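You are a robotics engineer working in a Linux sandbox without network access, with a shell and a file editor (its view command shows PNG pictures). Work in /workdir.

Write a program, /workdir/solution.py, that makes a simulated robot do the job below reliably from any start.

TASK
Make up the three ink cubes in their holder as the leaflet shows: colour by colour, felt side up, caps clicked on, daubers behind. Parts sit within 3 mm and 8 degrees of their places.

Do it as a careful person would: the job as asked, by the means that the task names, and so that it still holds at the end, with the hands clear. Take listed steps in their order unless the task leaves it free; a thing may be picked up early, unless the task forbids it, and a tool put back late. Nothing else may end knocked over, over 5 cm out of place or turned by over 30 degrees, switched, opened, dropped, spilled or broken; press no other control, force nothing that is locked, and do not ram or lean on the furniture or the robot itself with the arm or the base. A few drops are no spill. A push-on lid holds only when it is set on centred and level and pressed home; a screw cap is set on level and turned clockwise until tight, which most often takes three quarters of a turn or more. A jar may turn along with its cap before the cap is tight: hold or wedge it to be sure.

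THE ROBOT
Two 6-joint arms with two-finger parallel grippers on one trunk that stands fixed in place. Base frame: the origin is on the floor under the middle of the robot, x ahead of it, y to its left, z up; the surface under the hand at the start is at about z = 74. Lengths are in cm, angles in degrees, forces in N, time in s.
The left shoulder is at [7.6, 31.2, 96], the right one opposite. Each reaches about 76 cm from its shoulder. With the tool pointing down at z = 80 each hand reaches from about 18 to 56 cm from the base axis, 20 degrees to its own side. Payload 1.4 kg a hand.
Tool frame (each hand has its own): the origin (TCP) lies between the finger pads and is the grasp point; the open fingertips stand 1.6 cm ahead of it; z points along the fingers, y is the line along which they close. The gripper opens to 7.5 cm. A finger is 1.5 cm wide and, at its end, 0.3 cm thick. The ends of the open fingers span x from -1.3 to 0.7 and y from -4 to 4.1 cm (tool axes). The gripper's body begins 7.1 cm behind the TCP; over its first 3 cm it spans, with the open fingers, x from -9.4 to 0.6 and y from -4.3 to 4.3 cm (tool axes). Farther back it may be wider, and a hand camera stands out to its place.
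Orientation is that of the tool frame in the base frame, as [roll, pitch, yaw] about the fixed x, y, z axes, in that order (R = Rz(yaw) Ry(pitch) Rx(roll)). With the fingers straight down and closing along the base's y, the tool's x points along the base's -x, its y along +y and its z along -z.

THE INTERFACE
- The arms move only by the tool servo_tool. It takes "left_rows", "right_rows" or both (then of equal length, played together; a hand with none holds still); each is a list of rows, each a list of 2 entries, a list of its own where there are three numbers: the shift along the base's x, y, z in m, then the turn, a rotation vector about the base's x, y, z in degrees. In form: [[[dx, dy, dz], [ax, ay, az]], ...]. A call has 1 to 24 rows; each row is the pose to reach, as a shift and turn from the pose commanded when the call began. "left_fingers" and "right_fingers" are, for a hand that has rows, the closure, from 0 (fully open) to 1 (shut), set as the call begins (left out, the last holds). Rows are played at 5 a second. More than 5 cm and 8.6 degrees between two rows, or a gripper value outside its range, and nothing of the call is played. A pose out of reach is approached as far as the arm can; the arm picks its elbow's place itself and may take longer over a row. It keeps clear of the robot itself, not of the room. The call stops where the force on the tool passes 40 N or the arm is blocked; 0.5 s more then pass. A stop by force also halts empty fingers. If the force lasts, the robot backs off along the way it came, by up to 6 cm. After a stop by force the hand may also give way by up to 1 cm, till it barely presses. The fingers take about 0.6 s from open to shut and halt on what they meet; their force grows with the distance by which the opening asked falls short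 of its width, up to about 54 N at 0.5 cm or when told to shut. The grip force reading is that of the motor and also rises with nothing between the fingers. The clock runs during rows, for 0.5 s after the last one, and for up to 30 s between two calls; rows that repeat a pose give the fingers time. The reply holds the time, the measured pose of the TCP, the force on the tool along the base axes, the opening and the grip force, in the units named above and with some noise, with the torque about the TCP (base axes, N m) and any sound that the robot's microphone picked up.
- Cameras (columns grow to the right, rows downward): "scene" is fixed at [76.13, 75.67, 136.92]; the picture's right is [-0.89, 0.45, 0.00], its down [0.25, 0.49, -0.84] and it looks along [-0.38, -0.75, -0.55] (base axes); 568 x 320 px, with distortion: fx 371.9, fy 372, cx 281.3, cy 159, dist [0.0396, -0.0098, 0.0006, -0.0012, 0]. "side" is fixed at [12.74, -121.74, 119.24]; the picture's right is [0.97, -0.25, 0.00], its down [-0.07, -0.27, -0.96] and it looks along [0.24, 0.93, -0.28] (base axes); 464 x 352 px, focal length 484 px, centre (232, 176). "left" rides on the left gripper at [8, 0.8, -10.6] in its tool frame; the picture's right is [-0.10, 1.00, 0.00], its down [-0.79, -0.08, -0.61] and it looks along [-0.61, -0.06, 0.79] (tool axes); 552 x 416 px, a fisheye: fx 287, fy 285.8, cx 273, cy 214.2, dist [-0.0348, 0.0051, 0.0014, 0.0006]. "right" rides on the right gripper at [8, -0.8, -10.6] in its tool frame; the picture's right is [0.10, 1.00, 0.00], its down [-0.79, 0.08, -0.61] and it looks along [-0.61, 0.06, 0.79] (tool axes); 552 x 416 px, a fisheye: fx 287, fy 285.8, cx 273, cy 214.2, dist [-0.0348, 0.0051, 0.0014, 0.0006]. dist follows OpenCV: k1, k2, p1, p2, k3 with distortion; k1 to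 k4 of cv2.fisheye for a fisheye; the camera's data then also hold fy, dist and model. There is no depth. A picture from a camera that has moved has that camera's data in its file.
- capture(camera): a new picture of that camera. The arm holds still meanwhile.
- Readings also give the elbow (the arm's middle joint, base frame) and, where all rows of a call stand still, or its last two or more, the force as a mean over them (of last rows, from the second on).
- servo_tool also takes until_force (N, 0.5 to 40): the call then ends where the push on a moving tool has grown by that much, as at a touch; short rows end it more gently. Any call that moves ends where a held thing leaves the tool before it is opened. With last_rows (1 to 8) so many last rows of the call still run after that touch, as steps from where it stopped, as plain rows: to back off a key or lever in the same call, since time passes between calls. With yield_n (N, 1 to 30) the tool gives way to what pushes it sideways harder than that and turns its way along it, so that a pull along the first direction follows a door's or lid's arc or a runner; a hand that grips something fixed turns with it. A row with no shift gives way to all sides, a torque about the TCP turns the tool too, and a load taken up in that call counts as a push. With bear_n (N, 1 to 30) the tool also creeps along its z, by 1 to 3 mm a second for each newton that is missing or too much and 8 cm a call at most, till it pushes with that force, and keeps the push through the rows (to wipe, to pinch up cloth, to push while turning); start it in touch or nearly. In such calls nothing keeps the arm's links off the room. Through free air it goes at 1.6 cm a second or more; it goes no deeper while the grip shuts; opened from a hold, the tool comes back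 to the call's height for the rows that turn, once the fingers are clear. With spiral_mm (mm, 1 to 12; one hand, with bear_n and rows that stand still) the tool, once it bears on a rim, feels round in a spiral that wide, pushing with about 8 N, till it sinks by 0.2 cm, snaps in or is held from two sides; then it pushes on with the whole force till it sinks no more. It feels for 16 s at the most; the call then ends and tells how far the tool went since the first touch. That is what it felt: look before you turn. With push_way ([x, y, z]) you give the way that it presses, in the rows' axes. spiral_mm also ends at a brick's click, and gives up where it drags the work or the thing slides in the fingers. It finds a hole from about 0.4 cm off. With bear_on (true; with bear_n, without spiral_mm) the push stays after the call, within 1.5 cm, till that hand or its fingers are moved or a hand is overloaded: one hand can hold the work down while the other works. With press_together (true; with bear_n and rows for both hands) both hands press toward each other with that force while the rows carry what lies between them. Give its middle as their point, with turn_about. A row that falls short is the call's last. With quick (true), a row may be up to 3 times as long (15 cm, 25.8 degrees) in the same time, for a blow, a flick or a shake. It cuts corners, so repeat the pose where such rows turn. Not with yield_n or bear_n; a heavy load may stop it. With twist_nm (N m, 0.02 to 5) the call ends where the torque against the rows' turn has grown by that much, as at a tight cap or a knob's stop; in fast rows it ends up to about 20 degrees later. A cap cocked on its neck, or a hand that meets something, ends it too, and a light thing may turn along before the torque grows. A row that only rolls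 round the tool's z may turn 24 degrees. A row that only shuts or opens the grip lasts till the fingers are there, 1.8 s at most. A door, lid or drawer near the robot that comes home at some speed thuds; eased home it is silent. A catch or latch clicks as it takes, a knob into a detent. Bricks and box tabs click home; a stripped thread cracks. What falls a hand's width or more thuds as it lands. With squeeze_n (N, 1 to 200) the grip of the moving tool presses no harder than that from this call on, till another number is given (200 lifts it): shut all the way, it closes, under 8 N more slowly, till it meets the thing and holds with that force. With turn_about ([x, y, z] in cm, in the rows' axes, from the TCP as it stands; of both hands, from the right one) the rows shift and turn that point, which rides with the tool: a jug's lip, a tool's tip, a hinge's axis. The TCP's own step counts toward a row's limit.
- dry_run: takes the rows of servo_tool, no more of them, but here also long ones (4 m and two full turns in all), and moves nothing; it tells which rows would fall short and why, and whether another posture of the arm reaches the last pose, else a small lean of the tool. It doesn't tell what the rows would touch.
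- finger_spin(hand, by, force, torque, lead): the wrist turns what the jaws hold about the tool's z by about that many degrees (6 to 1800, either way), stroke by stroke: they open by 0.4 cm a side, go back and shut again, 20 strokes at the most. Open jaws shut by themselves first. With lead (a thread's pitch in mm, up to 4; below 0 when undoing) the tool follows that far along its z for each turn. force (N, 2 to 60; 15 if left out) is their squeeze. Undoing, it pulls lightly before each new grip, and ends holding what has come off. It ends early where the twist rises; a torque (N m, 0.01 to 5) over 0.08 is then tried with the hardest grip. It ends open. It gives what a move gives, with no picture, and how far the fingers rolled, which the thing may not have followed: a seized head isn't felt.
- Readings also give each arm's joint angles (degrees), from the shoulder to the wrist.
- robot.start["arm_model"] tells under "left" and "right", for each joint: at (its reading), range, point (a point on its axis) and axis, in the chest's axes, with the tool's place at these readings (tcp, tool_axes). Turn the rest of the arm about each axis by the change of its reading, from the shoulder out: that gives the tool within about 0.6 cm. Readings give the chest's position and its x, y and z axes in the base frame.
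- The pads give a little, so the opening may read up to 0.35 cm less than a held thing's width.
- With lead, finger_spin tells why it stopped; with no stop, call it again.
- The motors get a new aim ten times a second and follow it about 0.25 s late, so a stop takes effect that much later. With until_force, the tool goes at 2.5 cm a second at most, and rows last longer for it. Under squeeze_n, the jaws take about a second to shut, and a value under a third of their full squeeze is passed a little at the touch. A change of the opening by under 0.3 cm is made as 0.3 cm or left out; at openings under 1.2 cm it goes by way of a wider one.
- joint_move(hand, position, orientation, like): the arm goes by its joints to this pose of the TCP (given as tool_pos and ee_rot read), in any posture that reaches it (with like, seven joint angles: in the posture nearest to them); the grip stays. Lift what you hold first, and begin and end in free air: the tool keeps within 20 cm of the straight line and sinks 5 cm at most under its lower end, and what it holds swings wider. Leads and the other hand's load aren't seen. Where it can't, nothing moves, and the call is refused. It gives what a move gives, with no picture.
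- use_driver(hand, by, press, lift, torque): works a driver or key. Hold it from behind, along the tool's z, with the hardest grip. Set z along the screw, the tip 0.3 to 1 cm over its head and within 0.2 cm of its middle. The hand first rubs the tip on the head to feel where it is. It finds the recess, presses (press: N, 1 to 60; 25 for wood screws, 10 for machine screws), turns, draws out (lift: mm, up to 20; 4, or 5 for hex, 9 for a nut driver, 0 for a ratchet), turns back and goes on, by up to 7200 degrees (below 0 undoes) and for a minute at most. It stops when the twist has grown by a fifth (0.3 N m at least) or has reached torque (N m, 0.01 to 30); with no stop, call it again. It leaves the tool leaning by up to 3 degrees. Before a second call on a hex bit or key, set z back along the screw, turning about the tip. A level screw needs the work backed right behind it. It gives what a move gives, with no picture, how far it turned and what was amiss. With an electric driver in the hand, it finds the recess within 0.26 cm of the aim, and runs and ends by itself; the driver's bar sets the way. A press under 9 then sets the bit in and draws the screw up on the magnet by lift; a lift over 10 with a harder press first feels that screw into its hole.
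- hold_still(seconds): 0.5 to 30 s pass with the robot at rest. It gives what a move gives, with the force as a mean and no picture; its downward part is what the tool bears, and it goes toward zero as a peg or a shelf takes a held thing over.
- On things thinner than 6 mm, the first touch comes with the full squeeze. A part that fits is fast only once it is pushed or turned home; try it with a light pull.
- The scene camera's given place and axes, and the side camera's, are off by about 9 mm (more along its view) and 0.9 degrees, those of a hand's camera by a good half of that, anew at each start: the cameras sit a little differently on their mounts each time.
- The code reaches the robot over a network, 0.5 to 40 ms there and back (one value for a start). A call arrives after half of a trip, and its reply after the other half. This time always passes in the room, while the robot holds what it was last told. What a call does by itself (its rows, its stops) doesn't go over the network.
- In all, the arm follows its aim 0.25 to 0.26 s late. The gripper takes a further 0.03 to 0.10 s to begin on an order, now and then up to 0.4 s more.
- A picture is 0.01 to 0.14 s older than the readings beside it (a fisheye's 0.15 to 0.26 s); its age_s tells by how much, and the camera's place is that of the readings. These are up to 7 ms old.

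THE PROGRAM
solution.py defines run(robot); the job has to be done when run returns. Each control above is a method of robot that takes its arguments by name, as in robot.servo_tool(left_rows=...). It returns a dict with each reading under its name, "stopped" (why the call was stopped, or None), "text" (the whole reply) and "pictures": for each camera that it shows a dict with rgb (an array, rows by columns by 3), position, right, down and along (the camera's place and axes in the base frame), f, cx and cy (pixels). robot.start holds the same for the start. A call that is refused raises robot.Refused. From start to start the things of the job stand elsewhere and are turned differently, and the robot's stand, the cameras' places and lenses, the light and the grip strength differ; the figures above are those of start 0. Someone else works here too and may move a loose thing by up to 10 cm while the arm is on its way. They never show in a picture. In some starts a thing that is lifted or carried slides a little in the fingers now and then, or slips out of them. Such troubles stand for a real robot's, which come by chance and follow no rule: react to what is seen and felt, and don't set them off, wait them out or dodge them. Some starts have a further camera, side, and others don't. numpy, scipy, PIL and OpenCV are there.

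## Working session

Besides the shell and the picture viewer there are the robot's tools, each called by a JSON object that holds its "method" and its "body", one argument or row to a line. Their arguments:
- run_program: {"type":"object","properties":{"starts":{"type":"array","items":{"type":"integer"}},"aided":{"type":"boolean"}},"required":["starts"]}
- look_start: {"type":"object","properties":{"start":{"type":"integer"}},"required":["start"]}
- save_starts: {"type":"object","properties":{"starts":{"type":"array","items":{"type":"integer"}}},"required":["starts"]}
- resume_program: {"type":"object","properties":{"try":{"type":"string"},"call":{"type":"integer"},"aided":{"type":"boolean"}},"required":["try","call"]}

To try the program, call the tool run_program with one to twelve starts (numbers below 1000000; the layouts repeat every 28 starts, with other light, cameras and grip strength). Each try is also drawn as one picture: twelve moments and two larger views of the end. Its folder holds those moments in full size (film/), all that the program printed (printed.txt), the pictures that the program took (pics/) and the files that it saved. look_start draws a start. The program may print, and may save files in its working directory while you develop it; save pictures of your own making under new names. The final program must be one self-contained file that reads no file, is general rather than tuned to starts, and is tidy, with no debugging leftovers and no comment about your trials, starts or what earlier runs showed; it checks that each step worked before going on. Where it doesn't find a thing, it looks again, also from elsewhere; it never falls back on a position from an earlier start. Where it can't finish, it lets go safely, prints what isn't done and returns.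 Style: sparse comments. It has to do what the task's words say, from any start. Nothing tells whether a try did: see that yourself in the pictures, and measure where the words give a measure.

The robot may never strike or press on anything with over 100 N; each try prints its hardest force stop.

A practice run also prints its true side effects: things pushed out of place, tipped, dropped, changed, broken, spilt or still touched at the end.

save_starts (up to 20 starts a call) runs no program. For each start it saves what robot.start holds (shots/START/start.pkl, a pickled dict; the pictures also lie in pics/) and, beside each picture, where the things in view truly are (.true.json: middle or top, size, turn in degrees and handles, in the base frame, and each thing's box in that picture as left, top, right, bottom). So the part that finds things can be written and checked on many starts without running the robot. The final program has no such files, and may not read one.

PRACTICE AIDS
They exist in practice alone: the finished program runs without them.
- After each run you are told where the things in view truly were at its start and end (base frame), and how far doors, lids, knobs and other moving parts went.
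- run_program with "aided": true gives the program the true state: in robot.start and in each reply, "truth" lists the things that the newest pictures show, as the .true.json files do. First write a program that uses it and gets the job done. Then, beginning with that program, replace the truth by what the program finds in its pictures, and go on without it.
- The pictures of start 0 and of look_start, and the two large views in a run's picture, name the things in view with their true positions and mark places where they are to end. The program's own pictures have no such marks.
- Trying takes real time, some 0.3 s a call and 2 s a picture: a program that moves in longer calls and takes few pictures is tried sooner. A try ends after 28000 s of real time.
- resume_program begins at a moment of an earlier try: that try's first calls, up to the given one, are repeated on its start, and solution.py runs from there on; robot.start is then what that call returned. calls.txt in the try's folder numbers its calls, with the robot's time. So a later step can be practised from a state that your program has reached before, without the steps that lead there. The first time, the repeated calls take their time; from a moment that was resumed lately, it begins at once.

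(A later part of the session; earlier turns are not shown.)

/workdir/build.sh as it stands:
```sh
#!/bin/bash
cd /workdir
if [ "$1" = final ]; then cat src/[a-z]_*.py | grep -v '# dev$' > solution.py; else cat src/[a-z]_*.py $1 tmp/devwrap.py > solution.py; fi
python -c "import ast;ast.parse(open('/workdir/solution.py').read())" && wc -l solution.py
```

```bash
cd /workdir; cat src/e_arm.py; cat src/b_shapes.py; cat tmp/sunk.py
```

```text
# ---------------------------------------------------------------- arms

UPPER, FORE, WRIST_LINK, ELBOW_BEND = 26.4, 25.22, 7.4, 13.76
WRIST = np.array([-4.4, 0.0, -16.63])
LOWEST = np.array([-100, -88, 29, -88, 2, -118])
HIGHEST = np.array([100, 118, 175, 88, 178, 118])
JOINT_LAG = np.array([0.08, 0.35, 0.15, 0.1, 0.1, 0.15])
JOINT_PACE = np.array([4, 3, 3.5, 6, 7, 7.5])
STIFFNESS = np.array([75, 75, 75, 11, 11, 11])
TIP_CORNER = np.array([0.4, 0.1, 1.6])
# joint offsets, sag of three joints, shift and turn of the camera on its mount, shift of the arm's foot
ERROR_SPREAD = np.r_[1, 2, 1.5, 3, 2.5, 3, [1.5] * 3, [0.5] * 6, [3] * 3]


def cross(a, b):
    return np.array([a[1] * b[2] - a[2] * b[1], a[2] * b[0] - a[0] * b[2], a[0] * b[1] - a[1] * b[0]])


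def joints_for(side, T):
    """Joint angles for a tool pose; beyond reach, the elbow's angle goes on past its limit."""
    R = T[:3, :3]
    wrist = T[:3, 3] + R @ WRIST - (6, 30 * side, 96)
    swing = np.arctan2(wrist[1], wrist[0])
    out, across = np.array([np.cos(swing), np.sin(swing), 0]), np.array([-np.sin(swing), np.cos(swing), 0])
    z = R[:, 2]
    slope = np.arctan2(z[2], z @ out)
    normal = cross(across, np.cos(slope) * out + np.sin(slope) * UP)
    u, v = wrist @ out - 2 - WRIST_LINK * np.cos(slope), wrist[2] - WRIST_LINK * np.sin(slope)
    c = (u * u + v * v - UPPER ** 2 - FORE ** 2) / (2 * UPPER * FORE)
    bend = np.arccos(max(c, -1)) if c <= 1 else -np.arccosh(c)
    upper = np.arctan2(v, u) + np.arctan2(FORE * np.sin(bend), UPPER + FORE * np.cos(bend))
    elbow = bend + np.radians(ELBOW_BEND)
    return np.degrees([-side * swing, np.pi / 2 - upper, elbow, upper - elbow - slope, np.arccos(-side * z @ across),
                       side * np.arctan2(R[:, 0] @ cross(normal, z), R[:, 0] @ normal)])


def forward(side, joints):
    """The tool's pose, and the weight's leverage on shoulder, elbow and wrist."""
    q = np.radians(joints)
    out = np.array([np.cos(q[0]), -side * np.sin(q[0]), 0])
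    across = np.array([-out[1], out[0], 0])
    slopes = np.pi / 2 - q[1] + np.array([0, np.radians(ELBOW_BEND) - q[2], -q[2] - q[3]])
    links = np.outer(np.cos(slopes), out) + np.outer(np.sin(slopes), UP)
    z = links[2] * np.sin(q[4]) - side * across * np.cos(q[4])
    normal = cross(across, links[2])
    x = normal * np.cos(q[5]) + side * cross(normal, z) * np.sin(q[5])
    T = np.eye(4)
    T[:3, :3] = np.array([x, cross(z, x), z]).T
    T[:3, 3] = (6, 30 * side, 96) + 2 * out + (UPPER, FORE, WRIST_LINK) @ links - T[:3, :3] @ WRIST
    upper, fore, hand = np.cos(slopes) * (UPPER, FORE, WRIST_LINK) + (0, 0, 4.6 * z @ out)
    return T, np.array([(2.6 * upper + 1.9 * fore + hand) / 100, (1.9 * fore + hand) / 60, hand / 20])


def joint_margin(joints):
    return min((joints - LOWEST).min(), (HIGHEST - joints).min())


def limited(joints):
    """Joints kept in their range; an arm that can't stretch so far still points at its goal."""
    short = max(LOWEST[2] + 1 - joints[2], 0)
    return np.clip(joints + short * np.array([0, -0.5, 1, -0.5, 0, 0]), LOWEST + 1, HIGHEST - 0.5)


def between(A, B, share):
    T = pose(turn=share * turn_of(B @ inv(A))) @ A
    T[:3, 3] = A[:3, 3] + share * (B[:3, 3] - A[:3, 3])
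    return T


def gap(A, B):
    return np.linalg.norm(A[:3, 3] - B[:3, 3]), np.linalg.norm(turn_of(A @ inv(B)))


def eased(length):
    """Shares of a way, row by row, that start and stop gently; length counts rows at full speed."""
    for count in range(1, 25):
        rows = np.arange(1, count + 1)
        speeds = np.minimum(np.minimum(rows, rows[::-1]), 4) / 4
        if speeds.sum() >= length:
            break
    return np.cumsum(speeds) / speeds.sum()


class Arm:
    """One arm; poses given to it and by it are true ones, corrected by its calibration."""

    def __init__(self, robot, hand):
        self.robot, self.hand, self.side = robot, hand, SIDE[hand]
        self.take(robot.start)
        self.command = self.reading
        self.mount = inv(self.reading) @ camera_pose(robot.start['pictures'][hand])
        self.errors = np.zeros(len(ERROR_SPREAD))
        self.foot = np.array([6.0, 30 * self.side, 0])
        self.parked = self.snapped = self.halted = False

    def take(self, reply):
        self.reply, self.width = reply, reply[self.hand + '_width']
        self.reading = pose(reply[self.hand + '_tool_pos'])
        self.reading[:3, :3] = Rotation.from_euler('xyz', reply[self.hand + '_ee_rot'], degrees=True).as_matrix()

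    @property
    def tool(self):
        return self.true_tool(self.reading, self.errors)

    def joint_errors(self, joints, errors):
        return errors[:6] + np.r_[0, errors[6:9] * forward(self.side, joints)[1], 0, 0]

    def true_tool(self, reading, errors):
        joints = joints_for(self.side, reading)
        return shifted(forward(self.side, joints + self.joint_errors(joints, errors))[0], errors[15:])

    def true_mount(self, errors):
        return pose(errors[9:12]) @ self.mount @ pose(turn=errors[12:15])

    def true_camera(self, reading, errors):
        return self.true_tool(reading, errors) @ self.true_mount(errors)

    def true_joints(self, T):
        return joints_for(self.side, shifted(T, -self.errors[15:]))

    def joints(self, T):
        """The joint readings at which the tool is truly at T."""
        true = self.true_joints(T)
        return true - self.joint_errors(true - self.joint_errors(true, self.errors), self.errors)

    def margin(self, T):
        true = self.true_joints(T)
        return min(joint_margin(true), joint_margin(true - self.errors[:6] - (0, 0, self.errors[7], 0, 0, 0)))

    def look(self):
        picture = self.robot.capture(camera=self.hand)['pictures'][self.hand]
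        self.reading = camera_pose(picture) @ inv(self.mount)
        view = View(picture, self.true_camera(self.reading, self.errors))
        view.reading = self.reading
        view.index = len(_LOG) - 1  # dev
        return view

    def play(self, poses, **options):
        """Send commanded poses as rows; False if the arm was stopped on the way."""
        if 'opening' in options:
            options[self.hand + '_fingers'] = float(np.clip(1 - options.pop('opening') / 7.5, 0, 1))
        for first in range(0, len(poses), 24):
            chunk = poses[first:first + 24]
            rows = [[((T[:3, 3] - self.command[:3, 3]) / 100).tolist(), turn_of(T @ inv(self.command)).tolist()] for T in chunk]
            self.take(self.robot.servo_tool(**{self.hand + '_rows': rows}, **options))
            self.command = chunk[-1]
            self.snapped |= 'snap' in self.reply['text']
            if self.reply['stopped'] or 'out of reach' in self.reply['text']:
                self.command, self.halted = self.reading, True
                return False
        return True

    def aim(self, joints):
        return forward(self.side, limited(joints))[0]

    def follow(self, joint_path, pace, **options):
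        """Run through joint positions in even rows, and come to rest at the last."""
        poses, last = [], self.command
        for T in map(self.aim, joint_path):
            shift, turn = gap(last, T)
            count = int(max(shift / pace, turn / 8.0)) + 1
            poses += [between(last, T, (i + 1) / count) for i in range(count)]
            last = T
        return self.play(poses + poses[-1:], **options)

    def line(self, start, target):
        shift, turn = gap(start, target)
        count = int(max(shift / 1.5, turn / 7.0)) + 1
        return [self.joints(between(start, target, (i + 1) / count)) for i in range(count)]

    def glide(self, joint_path, pace, **options):
        """Follow a path through free air, eased in and out, for the soft joints overshoot."""
        self.parked = False
        path = np.array([limited(joints) for joints in [joints_for(self.side, self.command)] + joint_path])
        poses = [self.aim(joints) for joints in path]
        steps = np.c_[np.array(list(map(gap, poses, poses[1:]))) / (pace, 7.5), abs(np.diff(path, axis=0)) / JOINT_PACE]
        marks = np.r_[0, np.cumsum(steps.max(1) + 1e-6)]
        legs = int(marks[-1] / 18) + 1
        for leg in range(legs):
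            stops = (leg + np.r_[eased(marks[-1] / legs), 1, 1, 1]) * marks[-1] / legs
            if not self.play([self.aim([np.interp(stop, marks, angles) for angles in path.T]) for stop in stops], **options):
                raise Trouble(self.reply['stopped'] or 'a pose was out of reach')
        trace('      gap %.2f %.2f' % gap(self.command, self.reading), level=1 + (gap(self.command, self.reading)[0] < 0.7))  # dev
        if gap(self.command, self.reading)[0] > 2:
            raise Trouble('something is in the way')

    def move(self, target, pace=2.0, **options):
        """Go straight to the target, aiming past it by the joints' friction."""
        path = self.line(self.tool, target)
        way = path[-1] - joints_for(self.side, self.reading)
        self.glide([q + JOINT_LAG * np.clip(way / 0.5, -1, 1) for q in path], pace, **options)

    def recover(self):
        """Lift the hand clear. A stop leaves the robot's command off the reported pose, so find it again."""
        if self.tool[2, 3] < TABLE + 9:
            self.follow([self.joints(self.raised(self.tool, self.tool[2, 3] + 4))], 1)
        for rise, share in ((1.5, 1), (-1.0, 0.5)) if self.halted else ():
            self.follow([joints_for(self.side, shifted(self.command, rise * UP))], 0.4)
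            self.command = between(self.command, self.reading, share)
        self.halted = False

    def rise(self, height, **options):
        self.move(self.raised(self.tool, self.tool[2, 3] + height), **options)

    def reach(self, target, shift, turn, **options):
        """Every move ends a little off by chance, so go on until one ends near enough."""
        self.move(target, 1.0, **options)
        for _ in range(8):
            off = gap(self.tool, target)
            if off[0] < shift and off[1] < turn:
                return
            now, aim = joints_for(self.side, self.reading), joints_for(self.side, self.command)
            self.glide([aim + 0.6 * (self.joints(target) - now)], 1.0)
        trace('      unsettled %.2f %.2f' % gap(self.tool, target))  # dev
        if gap(self.tool, target)[0] > shift + 0.3:
            raise Trouble('something is in the way')

    def descend(self):
        """Go down till something bears the hand, which then stays behind its command."""
        start = self.tool
        for depth in np.arange(1.2, 10, 0.6):
            going = self.follow([self.joints(shifted(start, -depth * UP))], 0.4)
            if not going or self.reading[2, 3] - self.command[2, 3] > 0.6:
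                return
        raise Trouble('the table was not felt')

    def draw(self, tool, shift):
        """Come down on a pose, draw the fingers along, and lift them again."""
        self.reach(shifted(tool, 1.7 * UP), 0.25, 1.0)
        self.follow([self.joints(tool)], 0.4)
        self.follow(self.line(tool, shifted(tool, shift)), 0.4)
        self.relax()
        self.rise(4)

    def relax(self):
        self.follow([self.joints(self.tool)], 1)

    def pressing(self, T, force, point):
        """The joint aim at which the soft arm, held at T, pushes on a point with a force."""
        joints, point = self.joints(T), apply(inv(T), point)
        places = np.array([apply(forward(self.side, joints + 0.01 * e)[0], point) for e in np.eye(7, 6)])
        levers = (places[:6] - places[6]) / np.radians(0.01) / 100
        return joints + np.degrees(levers @ force / STIFFNESS)

    def travel(self, target, floor, **options):
        """Rise to the floor height, swing over by the joints and come down on the target."""
        if self.margin(target) < -3:
            raise Trouble('it is out of reach')
        above, over = self.raised(self.tool, floor), self.raised(target, floor)
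        if gap(self.tool, above)[0] > 0.5:
            self.move(above)
        a, b = joints_for(self.side, above), joints_for(self.side, over)
        swing = [self.withdrawn(self.raised(forward(self.side, a + share * (b - a))[0], floor))
                 for share in np.linspace(0, 1, 13)[1:-1]]
        self.glide([self.joints(T) for T in swing + [over]], 4.0, **options)
        if gap(over, target)[0] > 0.3:
            self.move(target)

    def park(self):
        if not self.parked:
            self.travel(hand_pose((25, 44 * self.side, 96), 0, 0), TABLE + 14)
            self.parked = True

    def outward(self, place):
        """The level direction from the arm's foot to a place."""
        return unit((place - self.foot) * (1, 1, 0))

    def raised(self, T, height):
        """T lifted to a height, and drawn back as far as the reach demands."""
        rise = height - T[2, 3]
        if rise <= 0:
            return T
        choices = [shifted(T, rise * (UP - k * self.outward(T[:3, 3]))) for k in np.arange(0, 0.8, 0.1)]
        return max(choices, key=lambda P: min(self.margin(P), 4))

    def withdrawn(self, T):
        """T drawn back from where the leaflet may stand."""
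        way = self.outward(T[:3, 3])
        return shifted(T, -way * max(past_leaflet(apply(T, hand_points(7.5)), LEAFLET_FOOT), 0) / max(way[0], 0.5))

    def grip(self, opening, rows=4, **options):
        self.play([self.reading] * rows, opening=opening, **options)


def camera_pose(picture):
    T = pose(picture['position'])
    T[:3, :3] = Rotation.from_matrix(np.array([picture['right'], picture['down'], picture['along']]).T).as_matrix()
    return T


def tip_points(width):
    return np.array([(TIP_CORNER + (0, width / 2, 0)) * (1, side, 1) for side in (-1, 1)])


def calibrate(arms, holder, sights, tips):
    """Fit the arms' errors and the holder's pose to (arm, view, holder fit) triples and to fingertip rays."""
    # whatever its turn, the TCP is known to lie near its reading
    usual = [(arm, hand_pose((x, y * arm.side, TABLE + 8), 0, x - 35)) for arm in arms for x in (35, 55) for y in (10, 42)]
    weights = [np.linalg.cholesky(inv(4 * inv(fit.information + np.eye(6)) + np.diag([0.08] * 3 + [0.12] * 3) ** 2)).T
               for _, _, fit in sights]

    def misses(x):
        errors = dict(zip(arms, x[3:].reshape(len(arms), -1)))
        H = upright(x[0], x[1], HOLDER_TOP, x[2])
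        rows = [W @ twist(inv(arm.true_camera(view.reading, errors[arm]) @ fit.T) @ H)
                for (arm, view, fit), W in zip(sights, weights)]
        rows += [(unit(apply(inv(arm.true_mount(errors[arm])), tip_points(7.5))) - tips[arm]).ravel() / 0.002
                 for arm in arms if arm in tips]
        rows += [(arm.true_tool(T, errors[arm]) - T)[:3, 3] / 0.5 for arm, T in usual]
        return np.concatenate(rows + [errors[arm] / ERROR_SPREAD for arm in arms])

    x = np.r_[holder[:2, 3], yaw_of(holder), np.concatenate([arm.errors for arm in arms])]
    x = least_squares(misses, x, loss='soft_l1', f_scale=2.5, max_nfev=15, ftol=1e-4).x
    for arm, errors in zip(arms, x[3:].reshape(len(arms), -1)):
        arm.errors = errors
    return upright(x[0], x[1], HOLDER_TOP, x[2])


# ---------------------------------------------------------------- shapes

PAINTED, PLAIN, HOLLOW = range(3)
AXES = np.array([[1.0, 0, 0], [0, 1, 0], [-1, 0, 0], [0, -1, 0]])


def square_edges(half, z, margin=0.3, step=0.22):
    """Rows of point, direction and outward normal along a level square."""
    along = np.linspace(margin - half, half - margin, int(2 * (half - margin) / step) + 1)
    return np.array([np.r_[n * half + np.cross(UP, n) * t + UP * z, np.cross(UP, n), n]
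                     for n in AXES for t in along])


def circle_edges(radius, z, count=28):
    a = np.arange(count) * 2 * np.pi / count
    n = np.c_[np.cos(a), np.sin(a), 0 * a]
    return np.c_[n * radius + UP * z, np.cross(UP, n), n]


def facing(edges, outward, upward):
    return np.c_[edges[:, :6], outward * edges[:, 6:] + upward * UP]


def solid(*levels):
    """Points of a convex body, from squares (half width, corner radius, height) or circles (radius, height)."""
    rings = []
    for half, *radius, z in levels:
        if radius:
            arc = [(half - radius[0] * (1 - np.cos(a)), half - radius[0] * (1 - np.sin(a)))
                   for a in np.linspace(0, np.pi / 2, 4)]
            rings += [n * a + np.cross(UP, n) * b + UP * z for n in AXES for a, b in arc]
        else:
            rings += list(circle_edges(half, z, 40)[:, :3])
    return np.array(rings)


def block(half, low, high):
    return np.array([[-half, -half, low], [half, half, high]])


def skin(ring, half, wall, height):
    """Rows of point, direction and normal all over a box or a cylinder, whose top may stand above its wall."""
    sides = [ring(half, z) for z in np.arange(0.25, wall, 0.5)]
    ends = [facing(ring(r, z), 0, up) for z, up in ((0, -1), (height, 1)) for r in np.arange(0.3, half, 0.5)]
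    return np.vstack(sides + ends)


def box_skin(*sizes):
    return skin(lambda r, z: square_edges(r, z, 0.25, 0.55), *sizes)


def round_skin(*sizes):
    return skin(lambda r, z: circle_edges(r, z, int(12 * r)), *sizes)


class Shape:
    """A part with its origin in the middle of its underside; lines are edges inside its outline."""

    def __init__(self, width, height, pieces, lines, skin, finish, coloured=None):
        self.width, self.height, self.pieces, self.lines = width, height, pieces, lines
        self.skin, self.finish = skin, np.array([finish(*row[:3]) for row in skin])
        self.coloured = np.vstack(pieces) if coloured is None else coloured
        self.middle = (self.coloured.min(0) + self.coloured.max(0)) / 2
        self.box = block(width / 2, 0, height)

    def centre(self, T):
        return apply(T, self.height / 2 * UP)

    def lowest(self, T):
        return apply(T, self.skin[:, :3])[:, 2].min()


DAUBER_DOME = ((1.1, 4.18), (0.85, 4.6), (0.55, 4.7), (0.1, 4.8))
SHAPES = {
    'base': Shape(4.0, 2.1, [solid((2.0, 0.24, 0.07), (2.0, 0.24, 1.6)),
                             solid((1.71, 0, 1.6), (1.71, 0, 2.04), (1.5, 0, 2.1))],
                  facing(square_edges(1.44, 2.1), -1, -0.12), box_skin(2.0, 1.6, 2.05),
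                  lambda x, y, z: HOLLOW if z > 2 else PAINTED),
    'felt': Shape(2.8, 1.5, [solid((1.4, 0.12, 0.58), (1.4, 0.12, 1.4), (1.3, 0.12, 1.5))],
                  np.zeros((0, 9)), box_skin(1.4, 1.5, 1.5), lambda x, y, z: PLAIN if z < 0.58 else PAINTED),
    'cap': Shape(4.0, 1.6, [solid((2.0, 0.23, -0.03), (2.0, 0.23, 1.54), (1.89, 0.23, 1.65))],
                 facing(circle_edges(0.99, 1.64), 0, 1), box_skin(2.0, 1.6, 1.64),
                 lambda x, y, z: HOLLOW if z == 0 else PLAIN if np.hypot(x, y) < 0.99 else PAINTED),
    'dauber': Shape(2.2, 4.8, [solid((0.89, 0), (0.99, 0.1), (0.99, 3.3)), solid((1.1, 3.19), *DAUBER_DOME)],
                    facing(circle_edges(1.1, 3.61, 36), 1, -0.3), round_skin(1.0, 4.4, 4.7),
                    lambda x, y, z: PLAIN if z < 3.6 else PAINTED, coloured=solid((1.1, 3.61), *DAUBER_DOME)),
}

HOLDER_TOP = TABLE + 2.0
COLUMN = {'orange': 7.5, 'purple': 0.0, 'teal': -7.5}
DAUBER_ROW = 5.8
POCKETS = ((0.0, 2.05), (DAUBER_ROW, 1.05))
FRAME = 0.5
PLATE = np.array([[-4.0, -12.4, -2.0], [8.3, 12.4, 0.0]])


def frame_edges():
    """Edges of the holder's painted frames, with their colours; normals point off the paint."""
    edges, colours = [], []
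    for colour, y in COLUMN.items():
        for x, half in POCKETS:
            for rim in (facing(square_edges(half, 0, step=0.35), -1, 0),
                        square_edges(half + FRAME, 0, margin=0.65, step=0.35)):
                edges.append(rim + np.r_[x, y, np.zeros(7)])
                colours += [COLOURS.index(colour)] * len(rim)
    return np.vstack(edges), np.array(colours)


FRAME_EDGES, FRAME_COLOURS = frame_edges()


def off_pockets(points):
    """How far points (holder's frame) are outside each colour's pockets."""
    return {colour: np.min([abs(points[..., :2] - (x, y)).max(-1) - half for x, half in POCKETS], 0)
            for colour, y in COLUMN.items()}


def ground(holder, points):
    """The height of the table, the holder or a pocket's floor at the points."""
    local = apply(inv(holder), points)
    over = ((local > PLATE[0] + 0.4) & (local < PLATE[1] - 0.4))[..., :2].all(-1)
    return np.where(over, HOLDER_TOP - 0.75 * (np.min(list(off_pockets(local).values()), 0) < 0.3), TABLE)


def blocked(points, eye, box, grow):
    """Which of the points a box hides from the eye."""
    way = eye - points + 1e-9
    a, b = (box[0] - grow - points) / way, (box[1] + grow - points) / way
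    enter, leave = np.minimum(a, b).max(1), np.maximum(a, b).min(1)
    return (leave > np.maximum(enter, 0)) & (enter < 1)


def distance_to(box, points):
    return np.linalg.norm(np.maximum(np.maximum(box[0] - points, points - box[1]), 0), axis=-1)
import sys,glob,re,collections,numpy as np
S={'base':0.45,'felt':0.45,'cap':0.33,'dauber':0.4}; n=collections.Counter(); bad=collections.Counter()
for pat in sys.argv[1:]:
  for f in sorted(glob.glob(f'/workdir/runs/{pat}*/trace.txt')):
    pushes=[]
    for l in open(f):
        m=re.match(r'.\s*\d+ (teal|purple|orange) (\w+)$',l)
        if m: name=m.groups()
        if ' pick ' in l: pitch=re.search(r'pitch (-?\d+)',l)[1]
        if '  seat ' in l: seat=l[8:].strip()
        if ' push ' in l: pushes.append(l[11:].strip())
        if ' sunk ' in l:
            v=np.array(re.search(r'\[(.*)\]',l)[1].split(),float); n[name[1]]+=1
            if v[2]>S[name[1]] or np.hypot(*v[3:5])>3.5:
                bad[name[1]]+=1; print(f.split('/')[-2],*name,'pitch',pitch,seat,v)
                for p in pushes[-3:]: print('      ',p)
print(n,bad)
```

```bash
cd /workdir; ./build.sh
```

```text
1870 solution.py
```

{"method": "run_program", "body": {
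  "starts": [83,85]
}}

```text
start 83: the program ran to its end; ended at 910 s after 503 calls; force stops 0; side effects: none; picture: runs/040_start83/film.png
truly, at the start (base frame, cm): orange cube base middle [74.4, -37.1, 75.0], turned 43.0 degrees; orange felt insert middle [36.0, -35.2, 74.7], turned -89.0 degrees; orange ink dauber middle [55.5, 12.4, 76.4], turned 32.0 degrees; purple cube base middle [57.5, -10.0, 75.0], turned 2.0 degrees; purple felt insert middle [56.2, 29.3, 74.7], turned 121.0 degrees; purple ink dauber middle [52.2, -35.3, 76.4], turned -80.0 degrees; teal cube base middle [30.9, 12.7, 75.0], turned -48.0 degrees; teal felt insert middle [37.8, -43.5, 74.7], turned -80.0 degrees; teal ink dauber middle [63.8, -18.7, 76.4], turned -5.0 degrees; orange cube cap middle [51.3, 19.9, 74.8], turned -94.0 degrees; purple cube cap middle [51.1, -27.8, 74.8], turned 177.0 degrees; teal cube cap middle [62.2, 12.9, 74.8], turned 144.0 degrees
truly, at the end (base frame, cm): orange cube base middle [46.8, -2.6, 76.3], turned 0.0 degrees; orange felt insert middle [46.8, -2.6, 77.4], turned -90.0 degrees; orange ink dauber middle [52.6, -2.5, 77.7], turned 31.0 degrees; purple cube base middle [46.7, -10.0, 76.3], turned 0.0 degrees; purple felt insert middle [46.8, -10.0, 77.4], turned 90.0 degrees; purple ink dauber middle [52.5, -10.0, 77.7], turned -80.0 degrees; teal cube base middle [46.8, -17.5, 76.3], turned -90.0 degrees; teal felt insert middle [46.8, -17.5, 77.4], turned -90.0 degrees; teal ink dauber middle [52.6, -17.6, 77.7], turned -21.0 degrees; orange cube cap middle [46.8, -2.6, 77.7], turned -90.0 degrees; purple cube cap middle [46.7, -10.0, 77.7], turned -180.0 degrees; teal cube cap middle [46.8, -17.5,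 77.7], turned 90.0 degrees
calls 504 pics 122 cpu 33

start 85: the program ran to its end; ended at 3254 s after 1539 calls; force stops 0; side effects: none; picture: runs/040_start85/film.png
truly, at the start (base frame, cm): orange cube base middle [41.8, -20.1, 75.0], turned -89.0 degrees; orange felt insert middle [35.5, -29.7, 74.7], turned -42.0 degrees; orange ink dauber middle [44.5, 11.5, 76.4], turned -102.0 degrees; purple cube base middle [41.1, -5.8, 75.0], turned -51.0 degrees; purple felt insert middle [77.8, 29.7, 74.7], turned 9.0 degrees; purple ink dauber middle [53.1, -32.8, 76.4], turned -166.0 degrees; teal cube base middle [41.3, 2.7, 75.0], turned -30.0 degrees; teal felt insert middle [61.9, -15.7, 74.7], turned -62.0 degrees; teal ink dauber middle [58.7, -26.6, 76.4], turned 17.0 degrees; orange cube cap middle [47.0, 24.3, 74.8], turned 18.0 degrees; purple cube cap middle [42.5, -13.1, 74.8], turned -101.0 degrees; teal cube cap middle [54.6, 24.7, 74.8], turned 88.0 degrees
truly, at the end (base frame, cm): orange cube base middle [51.8, 2.5, 76.3], turned -90.0 degrees; orange felt insert middle [51.7, 2.4, 77.4], turned 0.0 degrees; orange ink dauber middle [57.6, 2.5, 77.7], turned -88.0 degrees; purple cube base middle [51.8, -5.0, 76.3], turned -90.0 degrees; purple felt insert middle [51.8, -5.0, 77.4], turned 180.0 degrees; purple ink dauber middle [57.6, -5.0, 77.7], turned -152.0 degrees; teal cube base middle [51.8, -12.5, 76.3], turned -90.0 degrees; teal felt insert middle [51.9, -12.5, 77.4], turned -90.0 degrees; teal ink dauber middle [57.5, -12.5, 77.7], turned 17.0 degrees; orange cube cap middle [51.8, 2.5, 77.7], turned 1.0 degrees; purple cube cap middle [51.8, -5.0, 77.7], turned -90.0 degrees; teal cube cap middle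 [51.8, -12.5, 77.7], turned -91.0 degrees
teal felt: the grip has to be planned anew
orange felt: it was not found
orange felt: it was not found
orange felt: it was not found
orange felt: it was not found
orange felt: it was not found
orange cap: the grip has to be planned anew
calls 1540 pics 417 cpu 341
```

```bash
cd /workdir; cp tmp/final_v2.py solution.py; awk '/orange felt/{f=1} /teal cap$/{f=0} f' runs/040_start85/trace.txt | grep -v 'gap \|  holder ' | cut -c1-200 | head -150; grep -n survey runs/040_start85/trace.txt
```

```text
  279 orange felt
  279   pick right [ 35.45 -29.48  76.59] heading -45 pitch 30 open 4.6 cost 4.3
. 283    sight 39 40 [-0.27 -0.42 -0.13 -0.02  0.07  2.28] z 73.87
. 285    sight 45 45 [-0.03  0.01 -0.16  0.02  0.27 -0.41] z 73.71
. 292    held 35 35 [-0.02  0.01 -0.04 -0.21  0.02  0.23] | slid 35 35 [-0.02  0.00 -0.04 -0.40  0.00  0.18]  w 2.69
  292   seat right heading -0 margin 19 tip 0.92
. 297    held 34 35 [ 0.00  0.00 -0.00 -0.03  0.01  0.01] | slid 34 35 [ 0.07  0.01 -0.04 -0.11 -0.30 -0.02]  w 2.69
. 300       push [ 0.14  0.30  0.76  5.98 -5.79  0.07] corner [ 0.15  0.31 -0.22]
. 301       push [-0.05 -0.08  0.74  5.89 -6.00  0.12] corner [-0.03 -0.07 -0.25]
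. 302       push [-0.21 -0.05  0.01 -0.12  0.64  0.24] corner [-0.20 -0.06 -0.67]
  303    sunk [-0.16 -0.07  0.09 -0.07  0.61  0.01]
  307    seated orange felt white 0 filled -6
  307    DOUBT
  312    strays [ 49.60   6.02  75.68  -3.10  72.86 -11.67  75.70 -27.00]
  323       fits -9/153 -9/148 -10/156 -10/180 -11/180 -12/180
  323    locate [49.60  6.02 77.50] 3 score -9 [46.14  5.02 75.96] axis [ 0.46  0.03 -0.89] yaw 7
  335    seated orange felt white 0 filled -6
  335       fits -11/159 -11/157 -11/66 -12/180 -12/180 -13/90
  335    locate [52.11  2.28 77.50] 3 score -11 [46.80  9.34 77.00] axis [-0.36 -0.08 -0.93] yaw -16
  339    strays [ 56.48   2.87  51.52  -9.67  56.14 -12.87  59.18 -12.79]
  351       fits -6/180 -9/180 -10/163 -10/160 -10/150 -14/180
  351    locate [56.48  2.87 77.50] 3 score -6 [61.88  3.66 74.75] axis [ 0.00  0.00 -1.00] yaw 0
  366       fits -4/180 -6/0 -6/0 -6/180 -9/0 -10/145
  366    locate [51.52 -9.67 77.50] 3 score -4 [ 46.44 -13.45  74.75] axis [ 0.00 -0.00 -1.00] yaw 0
  378       fits -10/140 -10/180 -10/180 -10/154 -10/161 -13/180
  378    locate [ 56.14 -12.87  77.50] 3 score -10 [ 61.38 -16.68  77.01] axis [ 0.58  0.27 -0.77] yaw 43
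  383    strays [52.79  5.17 49.49  4.11 57.23  3.49 58.32  1.78]
  385    strays [ 58.24   0.85  57.80 -12.16  75.74 -29.48  80.14  61.46]
  387    strays None
  389    strays None
  391    strays [ 59.10   1.98  51.16   9.72  59.44 -13.62  74.91 -16.08]
  397       fits -7/153 -8/152 -8/165 -9/180 -10/180 -11/180
  397    locate [51.16  9.72 75.50] 3 score -7 [46.38  5.80 75.38] axis [ 0.39 -0.23 -0.89] yaw -56
  410       fits -4/180 -7/180 -8/147 -9/143 -9/174 -13/180
  410    locate [ 59.44 -13.62  77.50] 3 score -4 [ 61.27 -15.83  74.75] axis [ 0.00  0.00 -1.00] yaw 0
  414    strays [ 58.43   2.61  76.44   3.22  17.30   3.32  17.12 -12.11]
  421   !! None ["left hand out of reach, approached as far as the arm can: row 4 (row 4: the arm would meet the robot's body; short by 0.9 cm and 7.0 degrees)"]
  426       fits 1/90 0/31 0/180 0/69 0/37 0/90
  426    locate [17.30  3.32 75.50] 3 score 1 [14.88 -2.23 75.40] axis [-0.53 -0.85  0.00] yaw -122
  435       fits 4/90 3/180 2/150 1/143 0/90 0/90
  435    locate [ 17.12 -12.11  75.50] 3 score 4 [17.52 -3.88 79.20] axis [ 0.14  0.99 -0.00] yaw 87
  437    strays [ 58.23   3.41  75.84 -22.44]
  439    strays [76.61 -6.96]
  441    strays [ 49.47 -16.75]
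  452       fits -4/171 -5/180 -8/154 -8/180 -9/180 -9/180
  452    locate [ 49.47 -16.75  77.50] 3 score -4 [ 46.35 -14.87  74.89] axis [ 0.04  0.16 -0.99] yaw 160
  455    strays [78.28 -6.92]
  457    strays [58.40  3.01 16.94  5.00 16.92 20.56 16.47 40.50]
  461   !! None ["left hand out of reach, approached as far as the arm can: row 3 (row 3: the arm would meet the robot's body; short by 0.5 cm and 4.0 degrees)"]
  465   !! None ["left hand out of reach, approached as far as the arm can: row 8 (row 8: the arm would meet the robot's body; short by 0.6 cm and 6.0 degrees)"]
  468       fits 0/163 0/71 0/176 0/0 0/0 0/90
  468    locate [16.92 20.56 75.50] 3 score 0 [15.63 19.93 76.50] axis [ 0.26 -0.12 -0.96] yaw -95
  485       fits 2/61 1/28 0/51 -11/90 -11/90 -12/180
  485    locate [ 72.86 -11.67  75.50] 3 score 2 [ 78.34 -10.23  80.47] axis [-0.12  0.87  0.48] yaw 121
  493       fits 2/21 1/127 1/33 -11/90 -11/90 -13/180
  493    locate [ 74.91 -16.08  75.50] 3 score 2 [76.89 -9.98 80.97] axis [-0.13  0.34  0.93] yaw 72
  493   TROUBLE it was not found
  496    strays [ 75.81  -3.17  75.76 -27.27]
  507    seated orange felt white 0 filled -6
  507       fits -11/166 -11/0 -12/141 -12/66 -12/180 -13/180
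  507    locate [52.11  2.28 77.50] 3 score -11 [48.59  9.05 74.78] axis [ 0.23 -0.09 -0.97] yaw -70
  511    strays [ 59.63  -6.07  51.64  -9.64  56.16 -12.91  59.00 -12.79]
  524       fits 5/92 5/91 4/95 -7/180 -9/90 -9/180
  524    locate [59.63 -6.07 77.50] 3 score 5 [66.59 -9.15 80.25] axis [ 0.94  0.33 -0.03] yaw 27
  536       fits -5/0 -6/0 -6/180 -7/0 -7/0 -8/180
  536    locate [51.64 -9.64 77.50] 3 score -5 [ 51.68 -12.64  74.75] axis [0.00 0.00 1.00] yaw 79
  548       fits -8/169 -9/148 -10/154 -10/180 -11/180 -14/180
  548    locate [ 56.16 -12.91  77.50] 3 score -8 [ 61.79 -16.77  76.23] axis [ 0.17 -0.08 -0.98] yaw -43
  553    strays [52.48  5.22 50.66  5.17 49.52  4.41 57.32  3.51]
  564    seated orange felt white 0 filled -6
  564       fits -9/74 -9/155 -10/167 -11/180 -12/180 -12/180
  564    locate [50.66  5.17 77.50] 3 score -9 [50.35  8.04 75.48] axis [ 0.13 -0.95  0.27] yaw -66
  567    strays [ 58.37   0.95  58.45   3.42  59.51 -14.14  75.73 -29.55]
  578       fits -5/180 -8/119 -9/136 -10/157 -13/90 -14/180
  578    locate [58.37  0.95 77.50] 3 score -5 [61.83  4.61 74.75] axis [ 0.00  0.00 -1.00] yaw 0
  593       fits -9/180 -11/180 -11/149 -11/158 -12/131 -14/180
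  593    locate [ 59.51 -14.14  77.50] 3 score -9 [ 61.98 -17.16  74.75] axis [ 0.00  0.00 -1.00] yaw 0
  598    strays None
  600    strays None
  602    strays [ 59.07   1.82  56.61 -12.47  59.55 -13.31  74.90 -16.39]
  605    strays [ 58.53   2.68  44.89 -17.29  17.12   3.50  17.06 -11.62]
  611       fits -7/153 -8/63 -8/180 -8/64 -9/180 -10/180
  611    locate [ 44.89 -17.29  75.50] 3 score -7 [ 46.26 -17.55  74.94] axis [ 0.43  0.16 -0.89] yaw 35
  619   !! None ["left hand out of reach, approached as far as the arm can: row 3 (row 3: the arm would meet the robot's body; short by 0.3 cm and 3.0 degrees)"]
  624       fits 3/90 3/90 2/180 1/21 1/180 0/93
  624    locate [17.12  3.50 75.50] 3 score 3 [15.32 -2.15 75.40] axis [-0.11 -0.99  0.00] yaw -96
  628    strays [ 59.96 -12.15  75.79 -22.43  76.31 -34.77]
  630    strays [ 49.44 -16.40  76.57  -6.89]
  641       fits -4/153 -6/148 -6/180 -7/180 -9/180 -11/90
  641    locate [ 49.44 -16.40  77.50] 3 score -4 [ 46.30 -14.46  75.17] axis [ 0.45 -0.01 -0.89] yaw 4
  644    strays [ 49.47 -16.77]
  646    strays [78.08 -6.72]
  648    strays [58.93  2.22 16.99  5.07 16.97 20.55 16.98 39.81]
  652   !! None ["left hand out of reach, approached as far as the arm can: row 2 (row 2: the arm would meet the robot's body; short by 0.4 cm and 5.0 degrees)"]
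  656   !! None ["left hand out of reach, approached as far as the arm can: row 3 (row 3: the arm would meet the robot's body; short by 0.3 cm and 4.0 degrees)"]
  659       fits 0/180 0/162 0/107 0/89 0/0 0/0
  659    locate [16.97 20.55 75.50] 3 score 0 [16.83 20.11 74.75] axis [ 0.00  0.00 -1.00] yaw 94
  671       fits 2/35 2/54 1/34 -8/90 -8/90 -10/180
  671    locate [ 74.90 -16.39  75.50] 3 score 2 [ 77.67 -10.27  80.69] axis [-0.10  0.56  0.82] yaw 51
  677       fits 18/60 14/18 14/21 -7/90 -7/90 -11/0
  677    locate [ 75.79 -22.43  75.50] 3 score 18 [ 76.36 -24.80  78.72] axis [-0.58  0.65  0.50] yaw 156
  683       fits 16/71 13/75 13/15 -7/90 -7/90 -9/0
  683    locate [ 75.76 -27.27  75.50] 3 score 16 [ 76.27 -24.85  78.82] axis [-0.64  0.69  0.32] yaw 154
  683   TROUBLE it was not found
  686    strays [ 75.71  -3.18  75.71 -27.22]
  697    seated orange felt white 0 filled -6
  697       fits -10/180 -11/80 -11/72 -11/167 -12/180 -14/90
  697    locate [52.11  2.28 77.50] 3 score -10 [50.97  9.06 74.75] axis [ 0.00  0.00 -1.00] yaw 0
  701    strays [ 59.57  -5.92  51.66  -9.64  56.09 -12.62  58.94 -12.60]
  714       fits 3/88 3/89 1/74 -8/180 -8/90 -9/180
  714    locate [59.57 -5.92 77.50] 3 score 3 [66.42 -9.18 80.24] axis [0.94 0.34 0.03] yaw 35
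  726       fits -4/180 -5/156 -5/180 -5/0 -7/156 -8/180
  726    locate [51.66 -9.64 77.50] 3 score -4 [ 46.48 -13.70  74.75] axis [ 0.00  0.00 -1.00] yaw 76
  738       fits -8/180 -8/180 -10/148 -10/132 -11/156 -13/180
  738    locate [ 56.09 -12.62  77.50] 3 score -8 [ 60.68 -17.65  74.75] axis [ 0.00  0.00 -1.00] yaw 0
  743    strays [52.79  5.16 49.93  4.71 57.27  3.53 58.35  1.77]
  754    seated orange felt white 0 filled -8
  754       fits -9/152 -10/180 -10/69 -10/68 -12/180 -13/90
  754    locate [49.93  4.71 77.50] 3 score -9 [50.44  9.60 75.92] axis [ 0.30 -0.36 -0.88] yaw -106
  766       fits -9/169 -11/155 -11/180 -12/180 -12/129 -13/180
  766    locate [57.27  3.53 77.50] 3 score -9 [61.77  5.18 76.23] axis [ 0.14  0.13 -0.98] yaw 78
  769    strays [ 53.39  -3.69  58.34 -12.28  59.37 -14.78  75.56 -29.54]
  782       fits -4/67 -4/72 -5/99 -12/90 -13/90 -13/180
  782    locate [53.39 -3.69 77.50] 3 score -4 [60.24 -2.12 82.84] axis [ 0.89 -0.24  0.38] yaw -13
  794       fits -6/128 -10/180 -10/180 -10/145 -11/155 -15/90
  794    locate [ 59.37 -14.78  77.50] 3 score -6 [ 60.67 -16.55  75.11] axis [-0.79 -0.03 -0.62] yaw -4
  799    strays None
  801    strays [ 46.28 -11.62]
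  808       fits -8/180 -9/180 -10/180 -10/77 -10/136 -10/180
  808    locate [ 46.28 -11.62  75.50] 3 score -8 [ 48.48 -19.52  74.75] axis [ 0.00  0.00 -1.00] yaw 0
  812    strays [ 59.11   1.95  59.49 -13.72  75.02 -16.93  16.72 -16.84]
  820       fits 4/88 3/88 1/144 0/0 0/0 0/90
  820    locate [ 16.72 -16.84  75.50] 3 score 4 [17.25 -8.83 80.13] axis [0.09 0.99 0.04] yaw 85
  822    strays [ 57.66   0.65  58.54   2.57  17.27   3.71  17.18 -12.06]
  829   !! None ["left hand out of reach, approached as far as the arm can: row 4 (row 4: the arm would meet the robot's body; short by 1.0 cm and 7.0 degrees)"]
  834       fits 3/90 2/180 1/180 1/50 1/54 1/36
  834    locate [17.27  3.71 75.50] 3 score 3 [15.33 -1.90 75.40] axis [-0.58 -0.81  0.00] yaw -125
  838    strays [ 58.77   3.03  56.74 -12.60  75.67 -22.48]
  840    strays [76.33 -7.01]
  842    strays [ 49.48 -16.76]
  853       fits -4/151 -5/180 -6/154 -9/180 -10/162 -10/180
  853    locate [ 49.48 -16.76  77.50] 3 score -4 [ 46.30 -14.23  75.34] axis [ 0.47  0.11 -0.88] yaw 35
  856    strays [78.31 -6.84]
  858    strays [16.92  5.07 16.98 20.34 16.81 40.10 42.20 57.85]
  862   !! None ["left hand out of reach, approached as far as the arm can: row 2 (row 2: the arm would meet the robot's body; short by 0.2 cm and 3.0 degrees)"]
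  866   !! None ["left hand out of reach, approached as far as the arm can: row 9 (row 9: the arm would meet the robot's body; short by 0.7 cm and 8.0 degrees)"]
  869       fits 0/174 0/73 0/10 0/0 0/0 0/90
  869    locate [16.98 20.34 75.50] 3 score 0 [16.14 19.87 76.48] axis [-0.06  0.10 -0.99] yaw 179
  873   !! None ["left hand out of reach, approached as far as the arm can: row 9 (row 9: the arm would meet the robot's body; short by 0.5 cm and 5.0 degrees)"]
  877   !! None ["left hand out of reach, approached as far as the arm can: row 2 (row 2: the arm would meet the robot's body; short by 0.4 cm and 4.0 degrees)"]
67:   67 survey [52.11 -5.34 76.00  0.00  0.00 -0.33] 12 sights 9 19 tips 2
```

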